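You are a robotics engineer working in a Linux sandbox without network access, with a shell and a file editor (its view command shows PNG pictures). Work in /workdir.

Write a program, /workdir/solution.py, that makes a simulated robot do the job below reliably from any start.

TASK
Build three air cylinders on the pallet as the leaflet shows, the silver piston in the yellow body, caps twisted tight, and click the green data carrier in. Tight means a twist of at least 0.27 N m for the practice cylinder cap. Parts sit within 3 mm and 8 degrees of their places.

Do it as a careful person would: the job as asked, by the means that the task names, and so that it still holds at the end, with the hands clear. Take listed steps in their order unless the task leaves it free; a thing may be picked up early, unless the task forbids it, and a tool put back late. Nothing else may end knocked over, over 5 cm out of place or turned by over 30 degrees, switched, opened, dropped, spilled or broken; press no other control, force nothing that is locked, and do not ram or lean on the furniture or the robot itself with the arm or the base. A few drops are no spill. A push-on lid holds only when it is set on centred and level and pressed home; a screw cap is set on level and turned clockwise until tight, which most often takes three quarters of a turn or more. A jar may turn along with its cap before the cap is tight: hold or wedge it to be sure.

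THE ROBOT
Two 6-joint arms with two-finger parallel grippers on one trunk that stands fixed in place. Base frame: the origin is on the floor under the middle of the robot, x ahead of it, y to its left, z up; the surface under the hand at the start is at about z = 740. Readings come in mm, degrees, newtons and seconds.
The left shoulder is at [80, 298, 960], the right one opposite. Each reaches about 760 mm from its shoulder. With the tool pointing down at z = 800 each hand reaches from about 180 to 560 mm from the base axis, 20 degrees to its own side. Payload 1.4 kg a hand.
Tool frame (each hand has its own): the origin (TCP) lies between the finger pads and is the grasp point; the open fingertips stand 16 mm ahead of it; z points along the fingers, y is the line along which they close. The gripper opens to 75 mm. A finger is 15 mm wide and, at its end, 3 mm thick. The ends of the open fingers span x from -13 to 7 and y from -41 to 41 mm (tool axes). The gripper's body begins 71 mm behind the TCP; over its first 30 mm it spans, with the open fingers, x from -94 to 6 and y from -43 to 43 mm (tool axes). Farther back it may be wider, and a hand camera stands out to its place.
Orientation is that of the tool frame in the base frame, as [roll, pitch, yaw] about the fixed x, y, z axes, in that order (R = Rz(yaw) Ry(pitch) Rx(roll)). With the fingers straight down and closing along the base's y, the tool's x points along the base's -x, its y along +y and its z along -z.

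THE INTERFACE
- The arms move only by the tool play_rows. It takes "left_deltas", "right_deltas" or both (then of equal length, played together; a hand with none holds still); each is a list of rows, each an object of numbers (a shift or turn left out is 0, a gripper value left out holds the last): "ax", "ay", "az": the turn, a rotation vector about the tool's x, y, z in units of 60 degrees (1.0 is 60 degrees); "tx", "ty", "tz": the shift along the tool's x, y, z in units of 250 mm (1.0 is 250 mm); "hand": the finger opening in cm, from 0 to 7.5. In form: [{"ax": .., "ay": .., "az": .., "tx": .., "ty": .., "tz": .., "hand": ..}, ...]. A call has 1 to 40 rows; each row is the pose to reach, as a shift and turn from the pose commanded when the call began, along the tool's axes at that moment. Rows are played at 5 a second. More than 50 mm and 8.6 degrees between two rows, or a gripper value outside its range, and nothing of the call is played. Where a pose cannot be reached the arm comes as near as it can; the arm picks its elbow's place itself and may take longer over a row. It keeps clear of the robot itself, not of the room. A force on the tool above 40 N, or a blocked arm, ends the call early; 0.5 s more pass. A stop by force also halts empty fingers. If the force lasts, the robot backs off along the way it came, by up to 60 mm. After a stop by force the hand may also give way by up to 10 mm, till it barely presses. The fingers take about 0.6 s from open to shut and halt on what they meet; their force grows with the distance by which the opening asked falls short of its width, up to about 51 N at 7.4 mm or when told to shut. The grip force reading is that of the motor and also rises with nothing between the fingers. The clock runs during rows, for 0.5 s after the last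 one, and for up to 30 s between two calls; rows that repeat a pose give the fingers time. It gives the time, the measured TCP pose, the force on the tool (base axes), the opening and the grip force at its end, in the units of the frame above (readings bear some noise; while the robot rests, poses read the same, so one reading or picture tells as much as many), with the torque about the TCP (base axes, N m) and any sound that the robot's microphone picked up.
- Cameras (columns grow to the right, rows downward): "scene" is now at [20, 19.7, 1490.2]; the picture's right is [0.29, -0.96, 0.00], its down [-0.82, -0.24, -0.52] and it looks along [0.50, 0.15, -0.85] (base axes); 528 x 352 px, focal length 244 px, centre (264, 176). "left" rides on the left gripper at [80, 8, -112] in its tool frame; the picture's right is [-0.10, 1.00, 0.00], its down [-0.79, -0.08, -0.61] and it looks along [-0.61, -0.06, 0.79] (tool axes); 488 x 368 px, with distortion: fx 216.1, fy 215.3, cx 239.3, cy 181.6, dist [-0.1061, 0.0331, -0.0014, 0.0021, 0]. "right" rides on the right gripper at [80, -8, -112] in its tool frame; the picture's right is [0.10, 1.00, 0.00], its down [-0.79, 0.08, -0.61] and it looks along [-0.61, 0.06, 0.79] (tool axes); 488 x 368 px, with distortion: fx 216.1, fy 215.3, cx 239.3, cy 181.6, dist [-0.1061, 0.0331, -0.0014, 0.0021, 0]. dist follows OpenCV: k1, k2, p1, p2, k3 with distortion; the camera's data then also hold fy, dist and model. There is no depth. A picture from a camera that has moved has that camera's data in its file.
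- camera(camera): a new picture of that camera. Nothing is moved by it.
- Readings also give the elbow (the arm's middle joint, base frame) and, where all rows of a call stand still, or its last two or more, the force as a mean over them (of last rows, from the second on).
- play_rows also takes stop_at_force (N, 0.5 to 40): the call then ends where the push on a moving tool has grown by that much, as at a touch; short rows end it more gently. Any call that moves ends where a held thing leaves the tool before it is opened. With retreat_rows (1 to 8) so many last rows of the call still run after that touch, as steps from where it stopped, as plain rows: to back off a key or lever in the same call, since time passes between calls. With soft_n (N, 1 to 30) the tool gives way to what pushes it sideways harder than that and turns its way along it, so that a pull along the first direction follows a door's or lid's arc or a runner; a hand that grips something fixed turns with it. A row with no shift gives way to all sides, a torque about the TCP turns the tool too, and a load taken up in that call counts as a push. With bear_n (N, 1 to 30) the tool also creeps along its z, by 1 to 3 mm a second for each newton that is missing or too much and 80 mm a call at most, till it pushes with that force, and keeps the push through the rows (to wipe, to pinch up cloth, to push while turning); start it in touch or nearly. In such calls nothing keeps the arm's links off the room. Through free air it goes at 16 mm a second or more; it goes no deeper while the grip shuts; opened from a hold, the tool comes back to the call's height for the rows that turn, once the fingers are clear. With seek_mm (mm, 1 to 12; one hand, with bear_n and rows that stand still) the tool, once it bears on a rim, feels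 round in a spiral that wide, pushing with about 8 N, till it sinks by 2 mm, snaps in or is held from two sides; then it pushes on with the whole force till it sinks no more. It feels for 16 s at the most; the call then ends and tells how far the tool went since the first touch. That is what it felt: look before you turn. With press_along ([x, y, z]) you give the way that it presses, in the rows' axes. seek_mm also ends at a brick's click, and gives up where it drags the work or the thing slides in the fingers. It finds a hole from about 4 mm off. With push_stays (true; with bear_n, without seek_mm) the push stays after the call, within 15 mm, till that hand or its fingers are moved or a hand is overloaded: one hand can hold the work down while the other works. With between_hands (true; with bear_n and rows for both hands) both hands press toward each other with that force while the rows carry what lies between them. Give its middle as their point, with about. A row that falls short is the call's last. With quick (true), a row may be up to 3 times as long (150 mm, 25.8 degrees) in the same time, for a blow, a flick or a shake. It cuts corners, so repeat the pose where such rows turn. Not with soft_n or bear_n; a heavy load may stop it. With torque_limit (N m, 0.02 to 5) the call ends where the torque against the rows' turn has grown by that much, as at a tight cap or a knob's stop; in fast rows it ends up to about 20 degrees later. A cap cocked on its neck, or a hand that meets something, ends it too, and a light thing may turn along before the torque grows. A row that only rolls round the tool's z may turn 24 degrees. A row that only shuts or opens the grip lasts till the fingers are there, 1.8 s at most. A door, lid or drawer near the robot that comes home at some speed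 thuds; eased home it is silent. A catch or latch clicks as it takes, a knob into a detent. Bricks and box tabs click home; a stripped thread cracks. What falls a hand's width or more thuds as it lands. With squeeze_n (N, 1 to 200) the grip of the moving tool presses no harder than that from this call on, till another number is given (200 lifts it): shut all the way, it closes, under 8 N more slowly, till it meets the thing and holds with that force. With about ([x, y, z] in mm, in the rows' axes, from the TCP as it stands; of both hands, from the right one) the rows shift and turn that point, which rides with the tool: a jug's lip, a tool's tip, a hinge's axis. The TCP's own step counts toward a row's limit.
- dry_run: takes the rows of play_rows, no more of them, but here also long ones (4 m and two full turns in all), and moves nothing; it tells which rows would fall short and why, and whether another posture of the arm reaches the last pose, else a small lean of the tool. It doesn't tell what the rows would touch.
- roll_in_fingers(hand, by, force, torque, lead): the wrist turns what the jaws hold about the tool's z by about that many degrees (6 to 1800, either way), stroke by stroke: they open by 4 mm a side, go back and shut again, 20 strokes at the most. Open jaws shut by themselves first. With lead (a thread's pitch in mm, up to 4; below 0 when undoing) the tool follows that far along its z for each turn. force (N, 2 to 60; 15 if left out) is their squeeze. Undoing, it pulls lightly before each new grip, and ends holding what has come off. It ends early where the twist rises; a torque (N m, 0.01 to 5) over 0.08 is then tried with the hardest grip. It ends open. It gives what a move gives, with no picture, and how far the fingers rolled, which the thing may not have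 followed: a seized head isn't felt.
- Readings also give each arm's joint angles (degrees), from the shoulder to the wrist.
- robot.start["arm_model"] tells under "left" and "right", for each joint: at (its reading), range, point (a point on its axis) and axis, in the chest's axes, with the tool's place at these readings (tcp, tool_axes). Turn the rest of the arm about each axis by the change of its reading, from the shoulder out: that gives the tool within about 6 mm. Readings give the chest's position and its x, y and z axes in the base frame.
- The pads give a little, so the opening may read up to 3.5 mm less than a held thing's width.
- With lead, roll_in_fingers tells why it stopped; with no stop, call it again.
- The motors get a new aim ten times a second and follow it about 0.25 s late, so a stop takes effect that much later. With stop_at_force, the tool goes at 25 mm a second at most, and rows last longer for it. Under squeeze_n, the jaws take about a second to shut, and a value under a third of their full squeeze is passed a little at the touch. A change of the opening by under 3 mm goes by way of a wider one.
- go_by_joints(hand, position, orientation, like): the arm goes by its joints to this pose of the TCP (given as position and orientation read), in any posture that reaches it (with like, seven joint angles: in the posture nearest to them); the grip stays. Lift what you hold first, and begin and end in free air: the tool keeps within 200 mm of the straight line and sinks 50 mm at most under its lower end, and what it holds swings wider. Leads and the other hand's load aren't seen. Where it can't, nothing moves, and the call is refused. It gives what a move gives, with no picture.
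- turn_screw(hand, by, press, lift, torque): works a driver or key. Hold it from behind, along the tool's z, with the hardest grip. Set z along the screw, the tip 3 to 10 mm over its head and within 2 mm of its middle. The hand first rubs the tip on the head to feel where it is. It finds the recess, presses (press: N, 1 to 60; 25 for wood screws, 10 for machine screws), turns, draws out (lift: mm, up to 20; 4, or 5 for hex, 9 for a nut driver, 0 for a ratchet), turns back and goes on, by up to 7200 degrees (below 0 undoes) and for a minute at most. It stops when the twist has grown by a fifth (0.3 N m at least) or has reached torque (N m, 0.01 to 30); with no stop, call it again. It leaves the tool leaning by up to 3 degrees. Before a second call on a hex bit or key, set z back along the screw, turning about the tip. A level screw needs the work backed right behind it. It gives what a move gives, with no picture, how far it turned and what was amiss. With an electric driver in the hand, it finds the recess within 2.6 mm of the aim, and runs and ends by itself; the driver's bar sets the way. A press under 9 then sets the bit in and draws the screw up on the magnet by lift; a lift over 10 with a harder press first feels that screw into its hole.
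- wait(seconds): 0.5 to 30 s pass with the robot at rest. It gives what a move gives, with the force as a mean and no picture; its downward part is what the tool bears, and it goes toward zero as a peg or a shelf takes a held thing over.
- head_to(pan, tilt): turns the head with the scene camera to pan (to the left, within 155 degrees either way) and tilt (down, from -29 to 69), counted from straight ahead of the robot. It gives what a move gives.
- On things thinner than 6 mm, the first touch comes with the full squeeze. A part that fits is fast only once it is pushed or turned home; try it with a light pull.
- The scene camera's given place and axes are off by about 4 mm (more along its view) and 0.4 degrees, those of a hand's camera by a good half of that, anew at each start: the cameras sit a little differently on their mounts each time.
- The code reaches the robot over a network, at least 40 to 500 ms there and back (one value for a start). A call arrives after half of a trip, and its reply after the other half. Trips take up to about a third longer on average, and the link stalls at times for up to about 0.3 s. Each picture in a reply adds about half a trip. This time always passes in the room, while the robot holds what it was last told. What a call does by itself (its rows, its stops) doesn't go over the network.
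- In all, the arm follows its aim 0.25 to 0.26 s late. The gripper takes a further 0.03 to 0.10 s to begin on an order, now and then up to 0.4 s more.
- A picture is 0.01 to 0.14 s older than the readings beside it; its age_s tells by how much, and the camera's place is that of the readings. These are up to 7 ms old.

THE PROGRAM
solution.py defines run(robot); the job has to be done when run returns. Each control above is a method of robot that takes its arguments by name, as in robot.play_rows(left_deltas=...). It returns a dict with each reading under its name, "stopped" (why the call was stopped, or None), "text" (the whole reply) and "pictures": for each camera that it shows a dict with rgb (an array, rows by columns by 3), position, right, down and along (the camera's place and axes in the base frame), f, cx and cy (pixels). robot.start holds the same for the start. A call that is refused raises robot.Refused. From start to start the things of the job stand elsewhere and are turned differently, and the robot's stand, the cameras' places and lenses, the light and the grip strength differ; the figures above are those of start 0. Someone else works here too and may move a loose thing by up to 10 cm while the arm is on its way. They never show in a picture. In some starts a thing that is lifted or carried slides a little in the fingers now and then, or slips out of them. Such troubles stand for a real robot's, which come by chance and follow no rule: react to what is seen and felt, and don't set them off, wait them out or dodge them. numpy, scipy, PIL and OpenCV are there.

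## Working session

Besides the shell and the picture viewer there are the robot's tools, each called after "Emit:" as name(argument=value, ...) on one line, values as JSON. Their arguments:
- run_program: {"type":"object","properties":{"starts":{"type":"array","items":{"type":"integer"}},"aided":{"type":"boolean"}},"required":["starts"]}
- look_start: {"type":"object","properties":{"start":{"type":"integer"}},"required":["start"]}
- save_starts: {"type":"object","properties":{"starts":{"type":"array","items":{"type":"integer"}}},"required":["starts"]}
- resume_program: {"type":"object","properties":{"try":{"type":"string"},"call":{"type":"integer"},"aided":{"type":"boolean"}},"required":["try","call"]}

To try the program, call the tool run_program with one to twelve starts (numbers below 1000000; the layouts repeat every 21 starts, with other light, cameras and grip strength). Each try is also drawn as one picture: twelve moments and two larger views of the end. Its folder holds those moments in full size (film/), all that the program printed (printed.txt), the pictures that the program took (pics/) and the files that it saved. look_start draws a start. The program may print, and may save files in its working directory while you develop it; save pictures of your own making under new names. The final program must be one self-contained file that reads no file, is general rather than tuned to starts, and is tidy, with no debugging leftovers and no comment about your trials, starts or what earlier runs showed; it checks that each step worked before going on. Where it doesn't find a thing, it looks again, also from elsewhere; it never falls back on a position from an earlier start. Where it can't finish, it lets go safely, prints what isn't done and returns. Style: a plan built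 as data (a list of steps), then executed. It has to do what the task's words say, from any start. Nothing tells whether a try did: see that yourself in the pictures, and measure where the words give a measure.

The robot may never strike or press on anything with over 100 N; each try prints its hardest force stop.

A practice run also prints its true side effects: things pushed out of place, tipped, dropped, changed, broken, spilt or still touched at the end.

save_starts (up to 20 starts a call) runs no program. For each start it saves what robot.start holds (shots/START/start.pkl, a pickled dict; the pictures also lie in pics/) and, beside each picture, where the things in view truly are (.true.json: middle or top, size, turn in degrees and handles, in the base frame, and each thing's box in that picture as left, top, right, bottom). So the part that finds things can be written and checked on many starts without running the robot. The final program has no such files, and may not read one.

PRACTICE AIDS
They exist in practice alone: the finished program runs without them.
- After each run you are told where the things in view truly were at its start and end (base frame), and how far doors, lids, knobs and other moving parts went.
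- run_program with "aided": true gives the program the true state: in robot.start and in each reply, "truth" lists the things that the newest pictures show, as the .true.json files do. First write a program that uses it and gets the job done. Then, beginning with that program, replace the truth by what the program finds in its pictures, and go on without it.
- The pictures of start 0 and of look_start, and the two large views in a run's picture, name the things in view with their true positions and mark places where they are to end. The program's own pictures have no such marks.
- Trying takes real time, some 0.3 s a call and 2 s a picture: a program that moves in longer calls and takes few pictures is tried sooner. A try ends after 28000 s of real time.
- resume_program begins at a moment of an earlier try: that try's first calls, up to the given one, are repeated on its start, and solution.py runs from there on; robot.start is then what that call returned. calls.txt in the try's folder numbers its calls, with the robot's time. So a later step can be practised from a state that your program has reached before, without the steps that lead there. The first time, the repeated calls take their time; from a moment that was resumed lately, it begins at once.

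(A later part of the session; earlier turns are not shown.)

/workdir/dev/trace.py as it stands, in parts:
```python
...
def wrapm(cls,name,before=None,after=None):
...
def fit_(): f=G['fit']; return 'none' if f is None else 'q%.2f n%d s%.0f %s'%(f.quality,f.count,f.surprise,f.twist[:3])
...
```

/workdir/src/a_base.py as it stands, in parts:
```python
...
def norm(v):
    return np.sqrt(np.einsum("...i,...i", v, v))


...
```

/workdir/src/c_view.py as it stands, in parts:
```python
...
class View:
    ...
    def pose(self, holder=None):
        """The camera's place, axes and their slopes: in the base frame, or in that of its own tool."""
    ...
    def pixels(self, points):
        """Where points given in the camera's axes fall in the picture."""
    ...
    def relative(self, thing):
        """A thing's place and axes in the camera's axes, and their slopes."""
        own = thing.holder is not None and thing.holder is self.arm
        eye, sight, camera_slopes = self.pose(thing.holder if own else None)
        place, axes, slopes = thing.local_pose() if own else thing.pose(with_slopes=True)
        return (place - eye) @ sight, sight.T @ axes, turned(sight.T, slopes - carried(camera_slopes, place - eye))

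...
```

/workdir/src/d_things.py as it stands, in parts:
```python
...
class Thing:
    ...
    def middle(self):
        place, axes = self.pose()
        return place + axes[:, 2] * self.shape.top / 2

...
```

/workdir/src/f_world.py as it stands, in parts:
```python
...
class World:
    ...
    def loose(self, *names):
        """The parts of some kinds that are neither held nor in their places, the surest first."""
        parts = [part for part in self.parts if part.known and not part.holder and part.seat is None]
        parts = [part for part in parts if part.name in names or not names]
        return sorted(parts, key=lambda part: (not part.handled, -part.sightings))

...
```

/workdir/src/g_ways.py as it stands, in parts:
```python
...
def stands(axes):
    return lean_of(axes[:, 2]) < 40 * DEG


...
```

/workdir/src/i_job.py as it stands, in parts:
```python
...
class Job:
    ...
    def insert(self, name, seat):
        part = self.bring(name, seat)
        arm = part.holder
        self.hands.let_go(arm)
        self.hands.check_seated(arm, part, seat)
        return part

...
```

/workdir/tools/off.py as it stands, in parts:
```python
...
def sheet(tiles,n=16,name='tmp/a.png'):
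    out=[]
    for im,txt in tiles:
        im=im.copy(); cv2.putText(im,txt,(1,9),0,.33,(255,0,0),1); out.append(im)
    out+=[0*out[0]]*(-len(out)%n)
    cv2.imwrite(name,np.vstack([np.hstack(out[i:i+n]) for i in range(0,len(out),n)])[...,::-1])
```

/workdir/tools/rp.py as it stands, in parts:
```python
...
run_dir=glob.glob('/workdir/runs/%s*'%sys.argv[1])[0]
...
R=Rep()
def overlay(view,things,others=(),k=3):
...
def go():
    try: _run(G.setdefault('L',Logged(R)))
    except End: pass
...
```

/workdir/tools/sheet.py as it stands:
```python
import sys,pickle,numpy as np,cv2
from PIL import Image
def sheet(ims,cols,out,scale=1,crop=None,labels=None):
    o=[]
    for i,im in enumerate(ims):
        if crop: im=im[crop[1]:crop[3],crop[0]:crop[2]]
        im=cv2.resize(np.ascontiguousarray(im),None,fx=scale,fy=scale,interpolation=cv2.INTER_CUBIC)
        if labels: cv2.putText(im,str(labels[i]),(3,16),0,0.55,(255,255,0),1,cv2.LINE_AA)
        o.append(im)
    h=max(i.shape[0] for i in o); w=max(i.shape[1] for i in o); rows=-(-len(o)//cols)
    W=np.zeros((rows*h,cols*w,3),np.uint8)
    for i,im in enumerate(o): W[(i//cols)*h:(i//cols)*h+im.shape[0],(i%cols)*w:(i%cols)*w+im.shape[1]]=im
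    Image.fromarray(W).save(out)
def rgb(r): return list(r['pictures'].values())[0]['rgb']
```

View /workdir/tmp/a72.png

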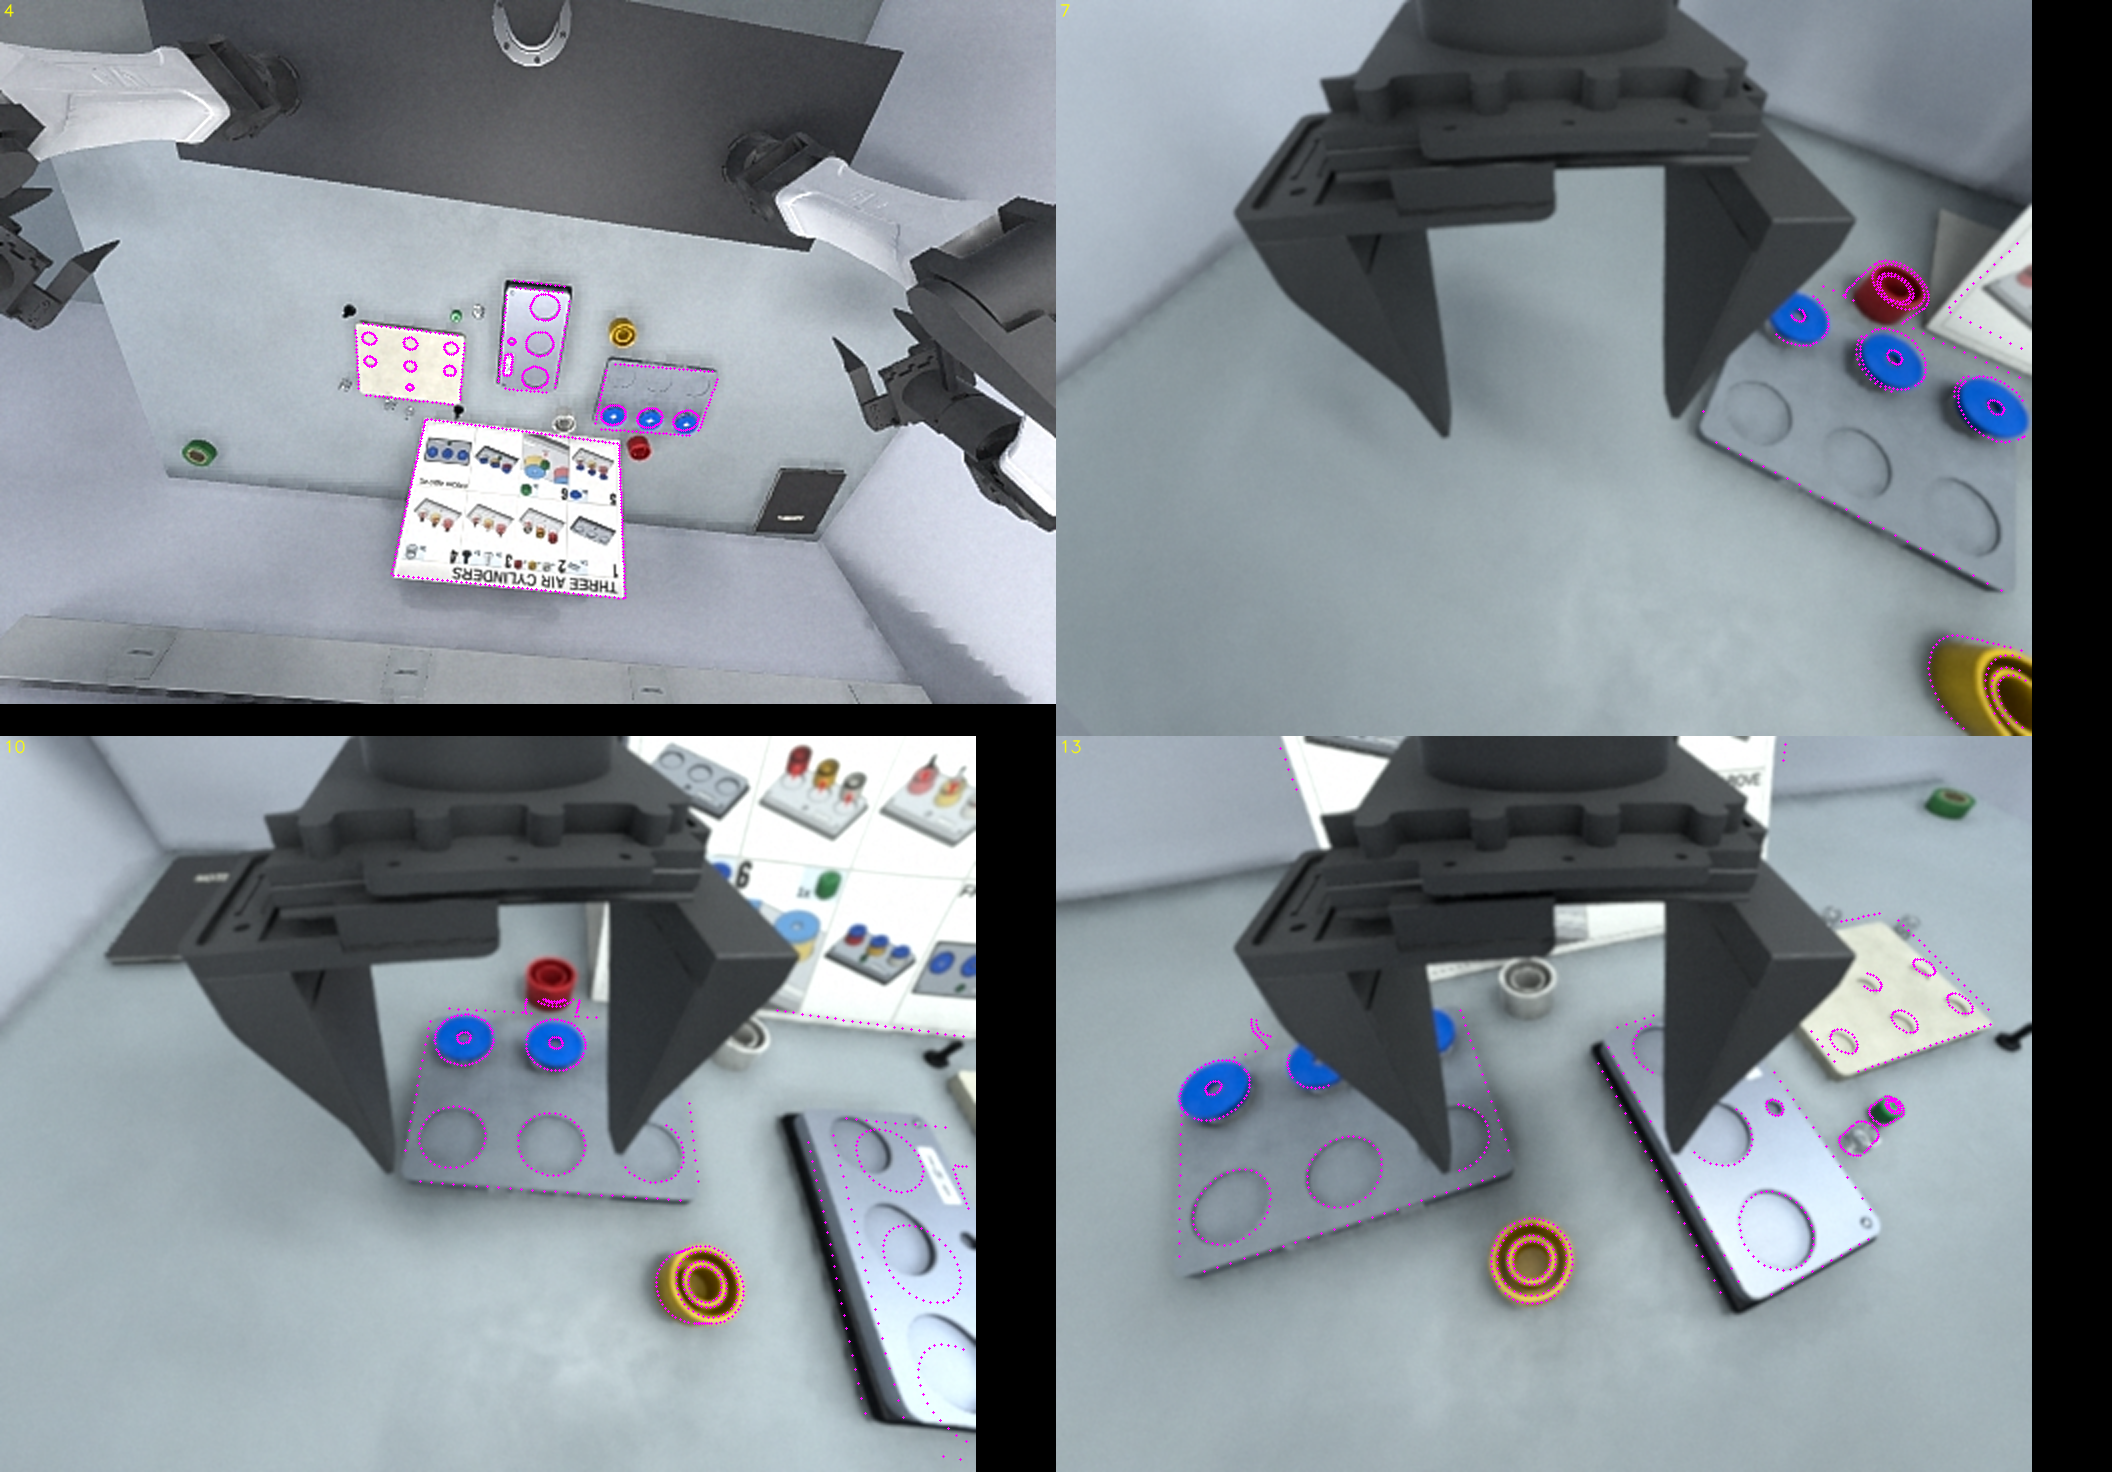

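View /workdir/tmp/a78.png

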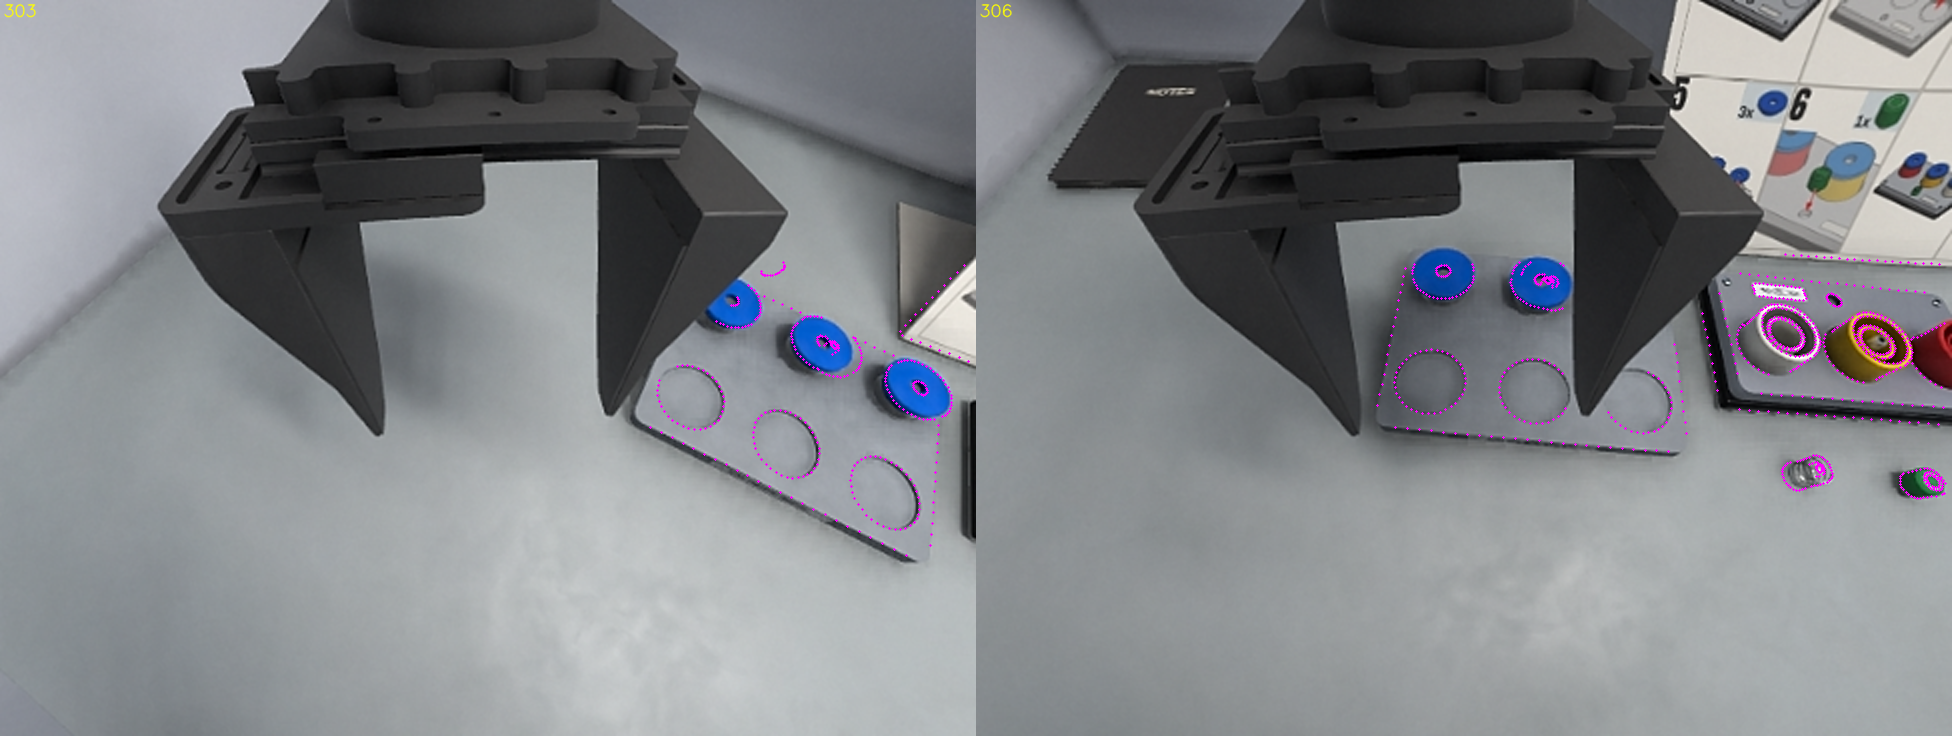

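```bash
cd /workdir; cat > tmp/h3.py <<'E'
S={};ims=[];lab=[]
AT=eval(os.environ['AT'])
def lk(v,w,a): S.update(v=v,w=w)
def ob0(w,v):
    if R.i in AT:
        print('##',R.i,[(p.name,p.middle().round(),round(p.sightings,1),stands(p.pose()[1])) for p in w.loose() if norm(v.relative(p)[0])<300],file=sys.stderr)
        ims.append(overlay(v,w.things,w.things,3)[330:900,430:1100]); lab.append(str(R.i))
def ob(r,w,v):
    if R.i in AT: print('##',R.i,'seen',[(p.name,p.middle().round(),round(p.sightings,1)) for p in r],file=sys.stderr)
wrapm(World,'look',after=lk); wrapm(World,'observe',ob0,ob)
def st(r,w,p,v,px,th):
    if R.i in AT: print('   settle',p.name,p.middle(),round(r,2),fit_(),file=sys.stderr)
wrapm(World,'settle',after=st)
R.stop=max(AT)
import io,contextlib
with contextlib.redirect_stdout(io.StringIO()): go()
sheet(ims,2,'a%s.png'%run_dir[-2:],scale=1,labels=lab)
E
export OPENBLAS_NUM_THREADS=1; (AT=[300] python tools/rp.py 031_start75 tmp/h3.py > tmp/o75.txt 2>&1 &  AT=[319] python tools/rp.py 031_start78 tmp/h3.py > tmp/o78.txt 2>&1; wait); cut -c1-530 tmp/o75.txt tmp/o78.txt; python -c "
import cv2,numpy as np
cv2.imwrite('tmp/a.png',np.hstack([cv2.imread('tmp/a%d.png'%k)[:,:670] for k in (75,78)]))"; grep -h "survey\|^#29[0-9]" runs/031_start69/printed.txt runs/031_start78/printed.txt runs/031_start75/printed.txt | cut -c1-700
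```

```text
## 300 [('black piston', array([418., -71., 754.]), 12.0, True), ('spring', array([ 422., -125.,  750.]), 10.3, True), ('spring', array([429., 116., 750.]), 6.4, True), ('black piston', array([418., -69., 754.]), 0.7, True), ('silver piston', array([ 436., -177.,  754.]), 0.3, True)]
   settle black piston [419.3 -71.7 753.5] 0.88 q0.90 n45 s5 [0.3 3.6 8.9]
   settle white body [463.   42.  792.1] 0.48 q0.18 n50 s29 [11.5  6.5 16.9]
   settle white body [ 469.8 -157.8  769. ] 0.15 q0.16 n162 s5 [ 8.5 -1.5 -2.3]
   settle white body [ 535.  -169.5  769. ] 0.13 q0.13 n156 s1 [3.2 1.4 3.4]
   settle spring [ 422.5 -124.6  750. ] 0.64 q0.64 n40 s1 [1.3 1.  2.3]
## 300 seen [('black piston', array([419., -72., 754.]), 16.7), ('spring', array([ 422., -125.,  750.]), 11.6)]
## 319 [('carrier', array([436.,  38., 750.]), 18.9, True), ('spring', array([ 378., -168.,  750.]), 10.4, False), ('spring', array([400., -91., 750.]), 3.6, True), ('spring', array([436., 124., 750.]), 3.3, True), ('black piston', array([597., -81., 754.]), 1.4, True), ('spring', array([399., -96., 750.]), 1.3, False), ('silver piston', array([434., 130., 754.]), 0.5, True)]
   settle black piston [574.4 -84.8 762.3] 0.53 q0.36 n48 s21 [-8.5  2.5 12.6]
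   settle white body [550.2 -58.3 783.1] 0.23 q0.36 n44 s11 [ 5.5  3.  11.4]
   settle white body [521.5 -44.5 764. ] 0.38 q0.26 n46 s14 [ -4.   -3.5 -13.8]
   settle white body [569.3 -93.6 778. ] 0.41 q0.30 n67 s15 [ 5.5 -2.1 -8.2]
## 319 seen []
  #53 survey [('red body', (506, 192), 7.2), ('cap', (599, 411), 5.5), ('black piston', (439, -162), 4.9), ('cap', (599, 335), 4.8), ('black piston', (415, -122), 4.7), ('white body', (413, 253), 4.5), ('spring', (440, -249), 4.3), ('cap', (599, 259), 4.2), ('spring', (430, -293), 3.5), ('yellow body', (612, 495), 3.1), ('spring', (426, -98), 2.9, 'LYING'), ('carrier', (670, -214), 2.7), ('silver piston', (593, -291), 2.4), ('white body', (394, 248), 0.3), ('spring', (432, -276), 0.3, 'LYING'), ('silver piston', (584, 348), 0.2), ('spring', (721, 688), 0.2, 'LYING')]
  #53 survey [('carrier', (436, 38), 8.7), ('cap', (560, 407), 7.5), ('yellow body', (368, 212), 7.4), ('cap', (562, 328), 7.3), ('cap', (564, 252), 6.9), ('red body', (528, 484), 6.6), ('black piston', (597, -80), 6.0), ('black piston', (376, -279), 5.7), ('spring', (377, -167), 5.5, 'LYING'), ('silver piston', (390, -36), 4.6), ('white body', (650, 351), 2.6), ('spring', (436, 122), 2.3), ('spring', (400, -94), 1.0), ('cap', (560, 322), 0.8), ('silver piston', (554, 325), 0.3), ('spring', (646, 378), 0.3, 'LYING')]
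#299 put_inside black piston white cpu 80
  #53 survey [('cap', (581, 378), 7.4), ('black piston', (514, -225), 7.0), ('black piston', (417, -72), 7.0), ('yellow body', (408, 221), 6.4), ('cap', (580, 302), 5.0), ('cap', (582, 454), 4.9), ('red body', (424, 353), 4.8), ('spring', (420, -124), 2.9), ('silver piston', (438, -183), 2.9), ('spring', (428, 116), 2.7), ('white body', (576, 537), 2.4), ('spring', (646, 36), 1.9, 'LYING'), ('carrier', (632, -150), 1.2), ('carrier', (629, -139), 0.9), ('carrier', (632, -160), 0.7), ('white body', (423, 354), 0.4), ('silver piston', (528, -232), 0.4)]
#296 put_inside black piston white cpu 69
```

View /workdir/tmp/a.png

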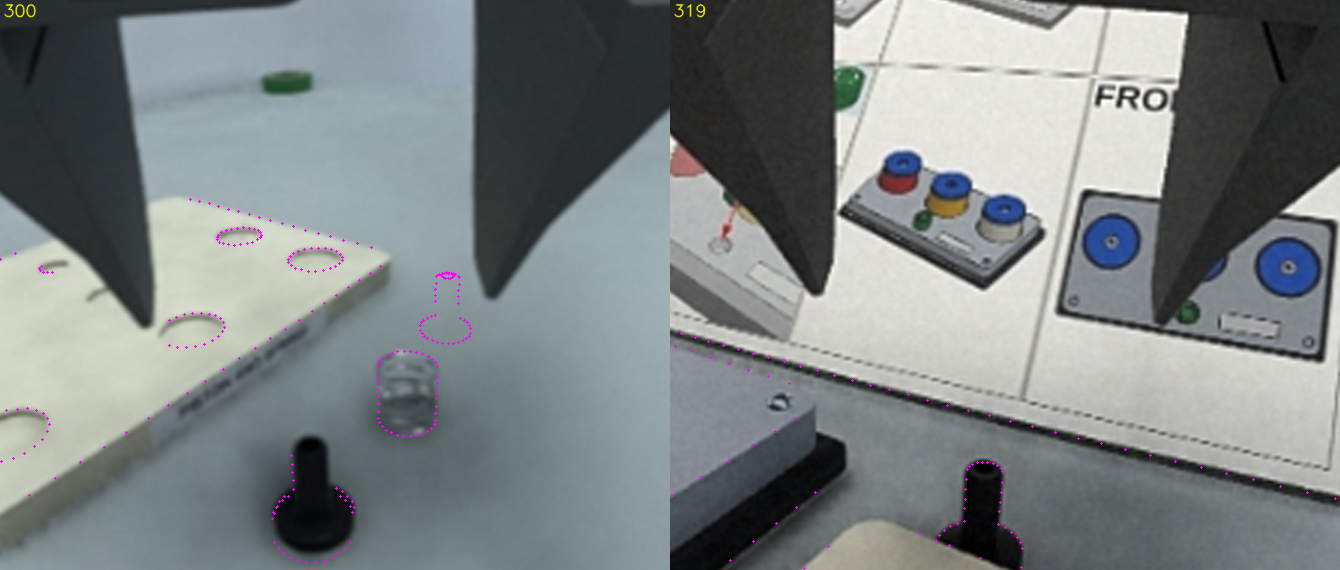

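```bash
cd /workdir; cat > tmp/h4.py <<'E'
S={};ims=[];lab=[]
def lk(v,w,a):
    p=a.held
    if p and p.name in ('black piston','silver piston','spring'):
        im=overlay(v,[p],(),4).copy(); m=cv2.resize(v.hidden,None,fx=4,fy=4,interpolation=cv2.INTER_NEAREST)[::-1,::-1]
        cs,_=cv2.findContours(np.uint8(m>0),cv2.RETR_LIST,cv2.CHAIN_APPROX_NONE); cv2.drawContours(im,cs,-1,(0,255,0),1)
        c=v.pixels(v.relative(p)[0][None])[0]; x,y=int((488-c[0])*4),int((368-c[1])*4)
        S['n']=S.get('n',0)+1 if S.get('p') is p and S.get('nm')==p.name and R.i-S['i']<25 else 0
        S.update(p=p,nm=p.name,i=R.i)
        if S['n'] in (1,2): ims.append(im[y-170:y+90,x-130:x+130]); lab.append('%d'%R.i)
wrapm(World,'look',after=lk)
import io,contextlib
with contextlib.redirect_stdout(io.StringIO()): go()
pickle.dump((ims,lab),open('h4_%s.pkl'%run_dir[-2:],'wb'))
E
export OPENBLAS_NUM_THREADS=1; (python tools/rp.py 031_start73 tmp/h4.py > tmp/o75.txt 2>&1 &  python tools/rp.py 031_start77 tmp/h4.py > tmp/o78.txt 2>&1; wait); cat tmp/o75.txt tmp/o78.txt; cd tmp; python -c "
import pickle,sys; sys.path.insert(0,'../tools')
from sheet import sheet
a,b=[pickle.load(open('h4_%d.pkl'%k,'rb')) for k in (73,77)]
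sheet(a[0][:10]+b[0][:10],5,'a.png',labels=a[1][:10]+b[1][:10])"
```

```text
(no output)
```

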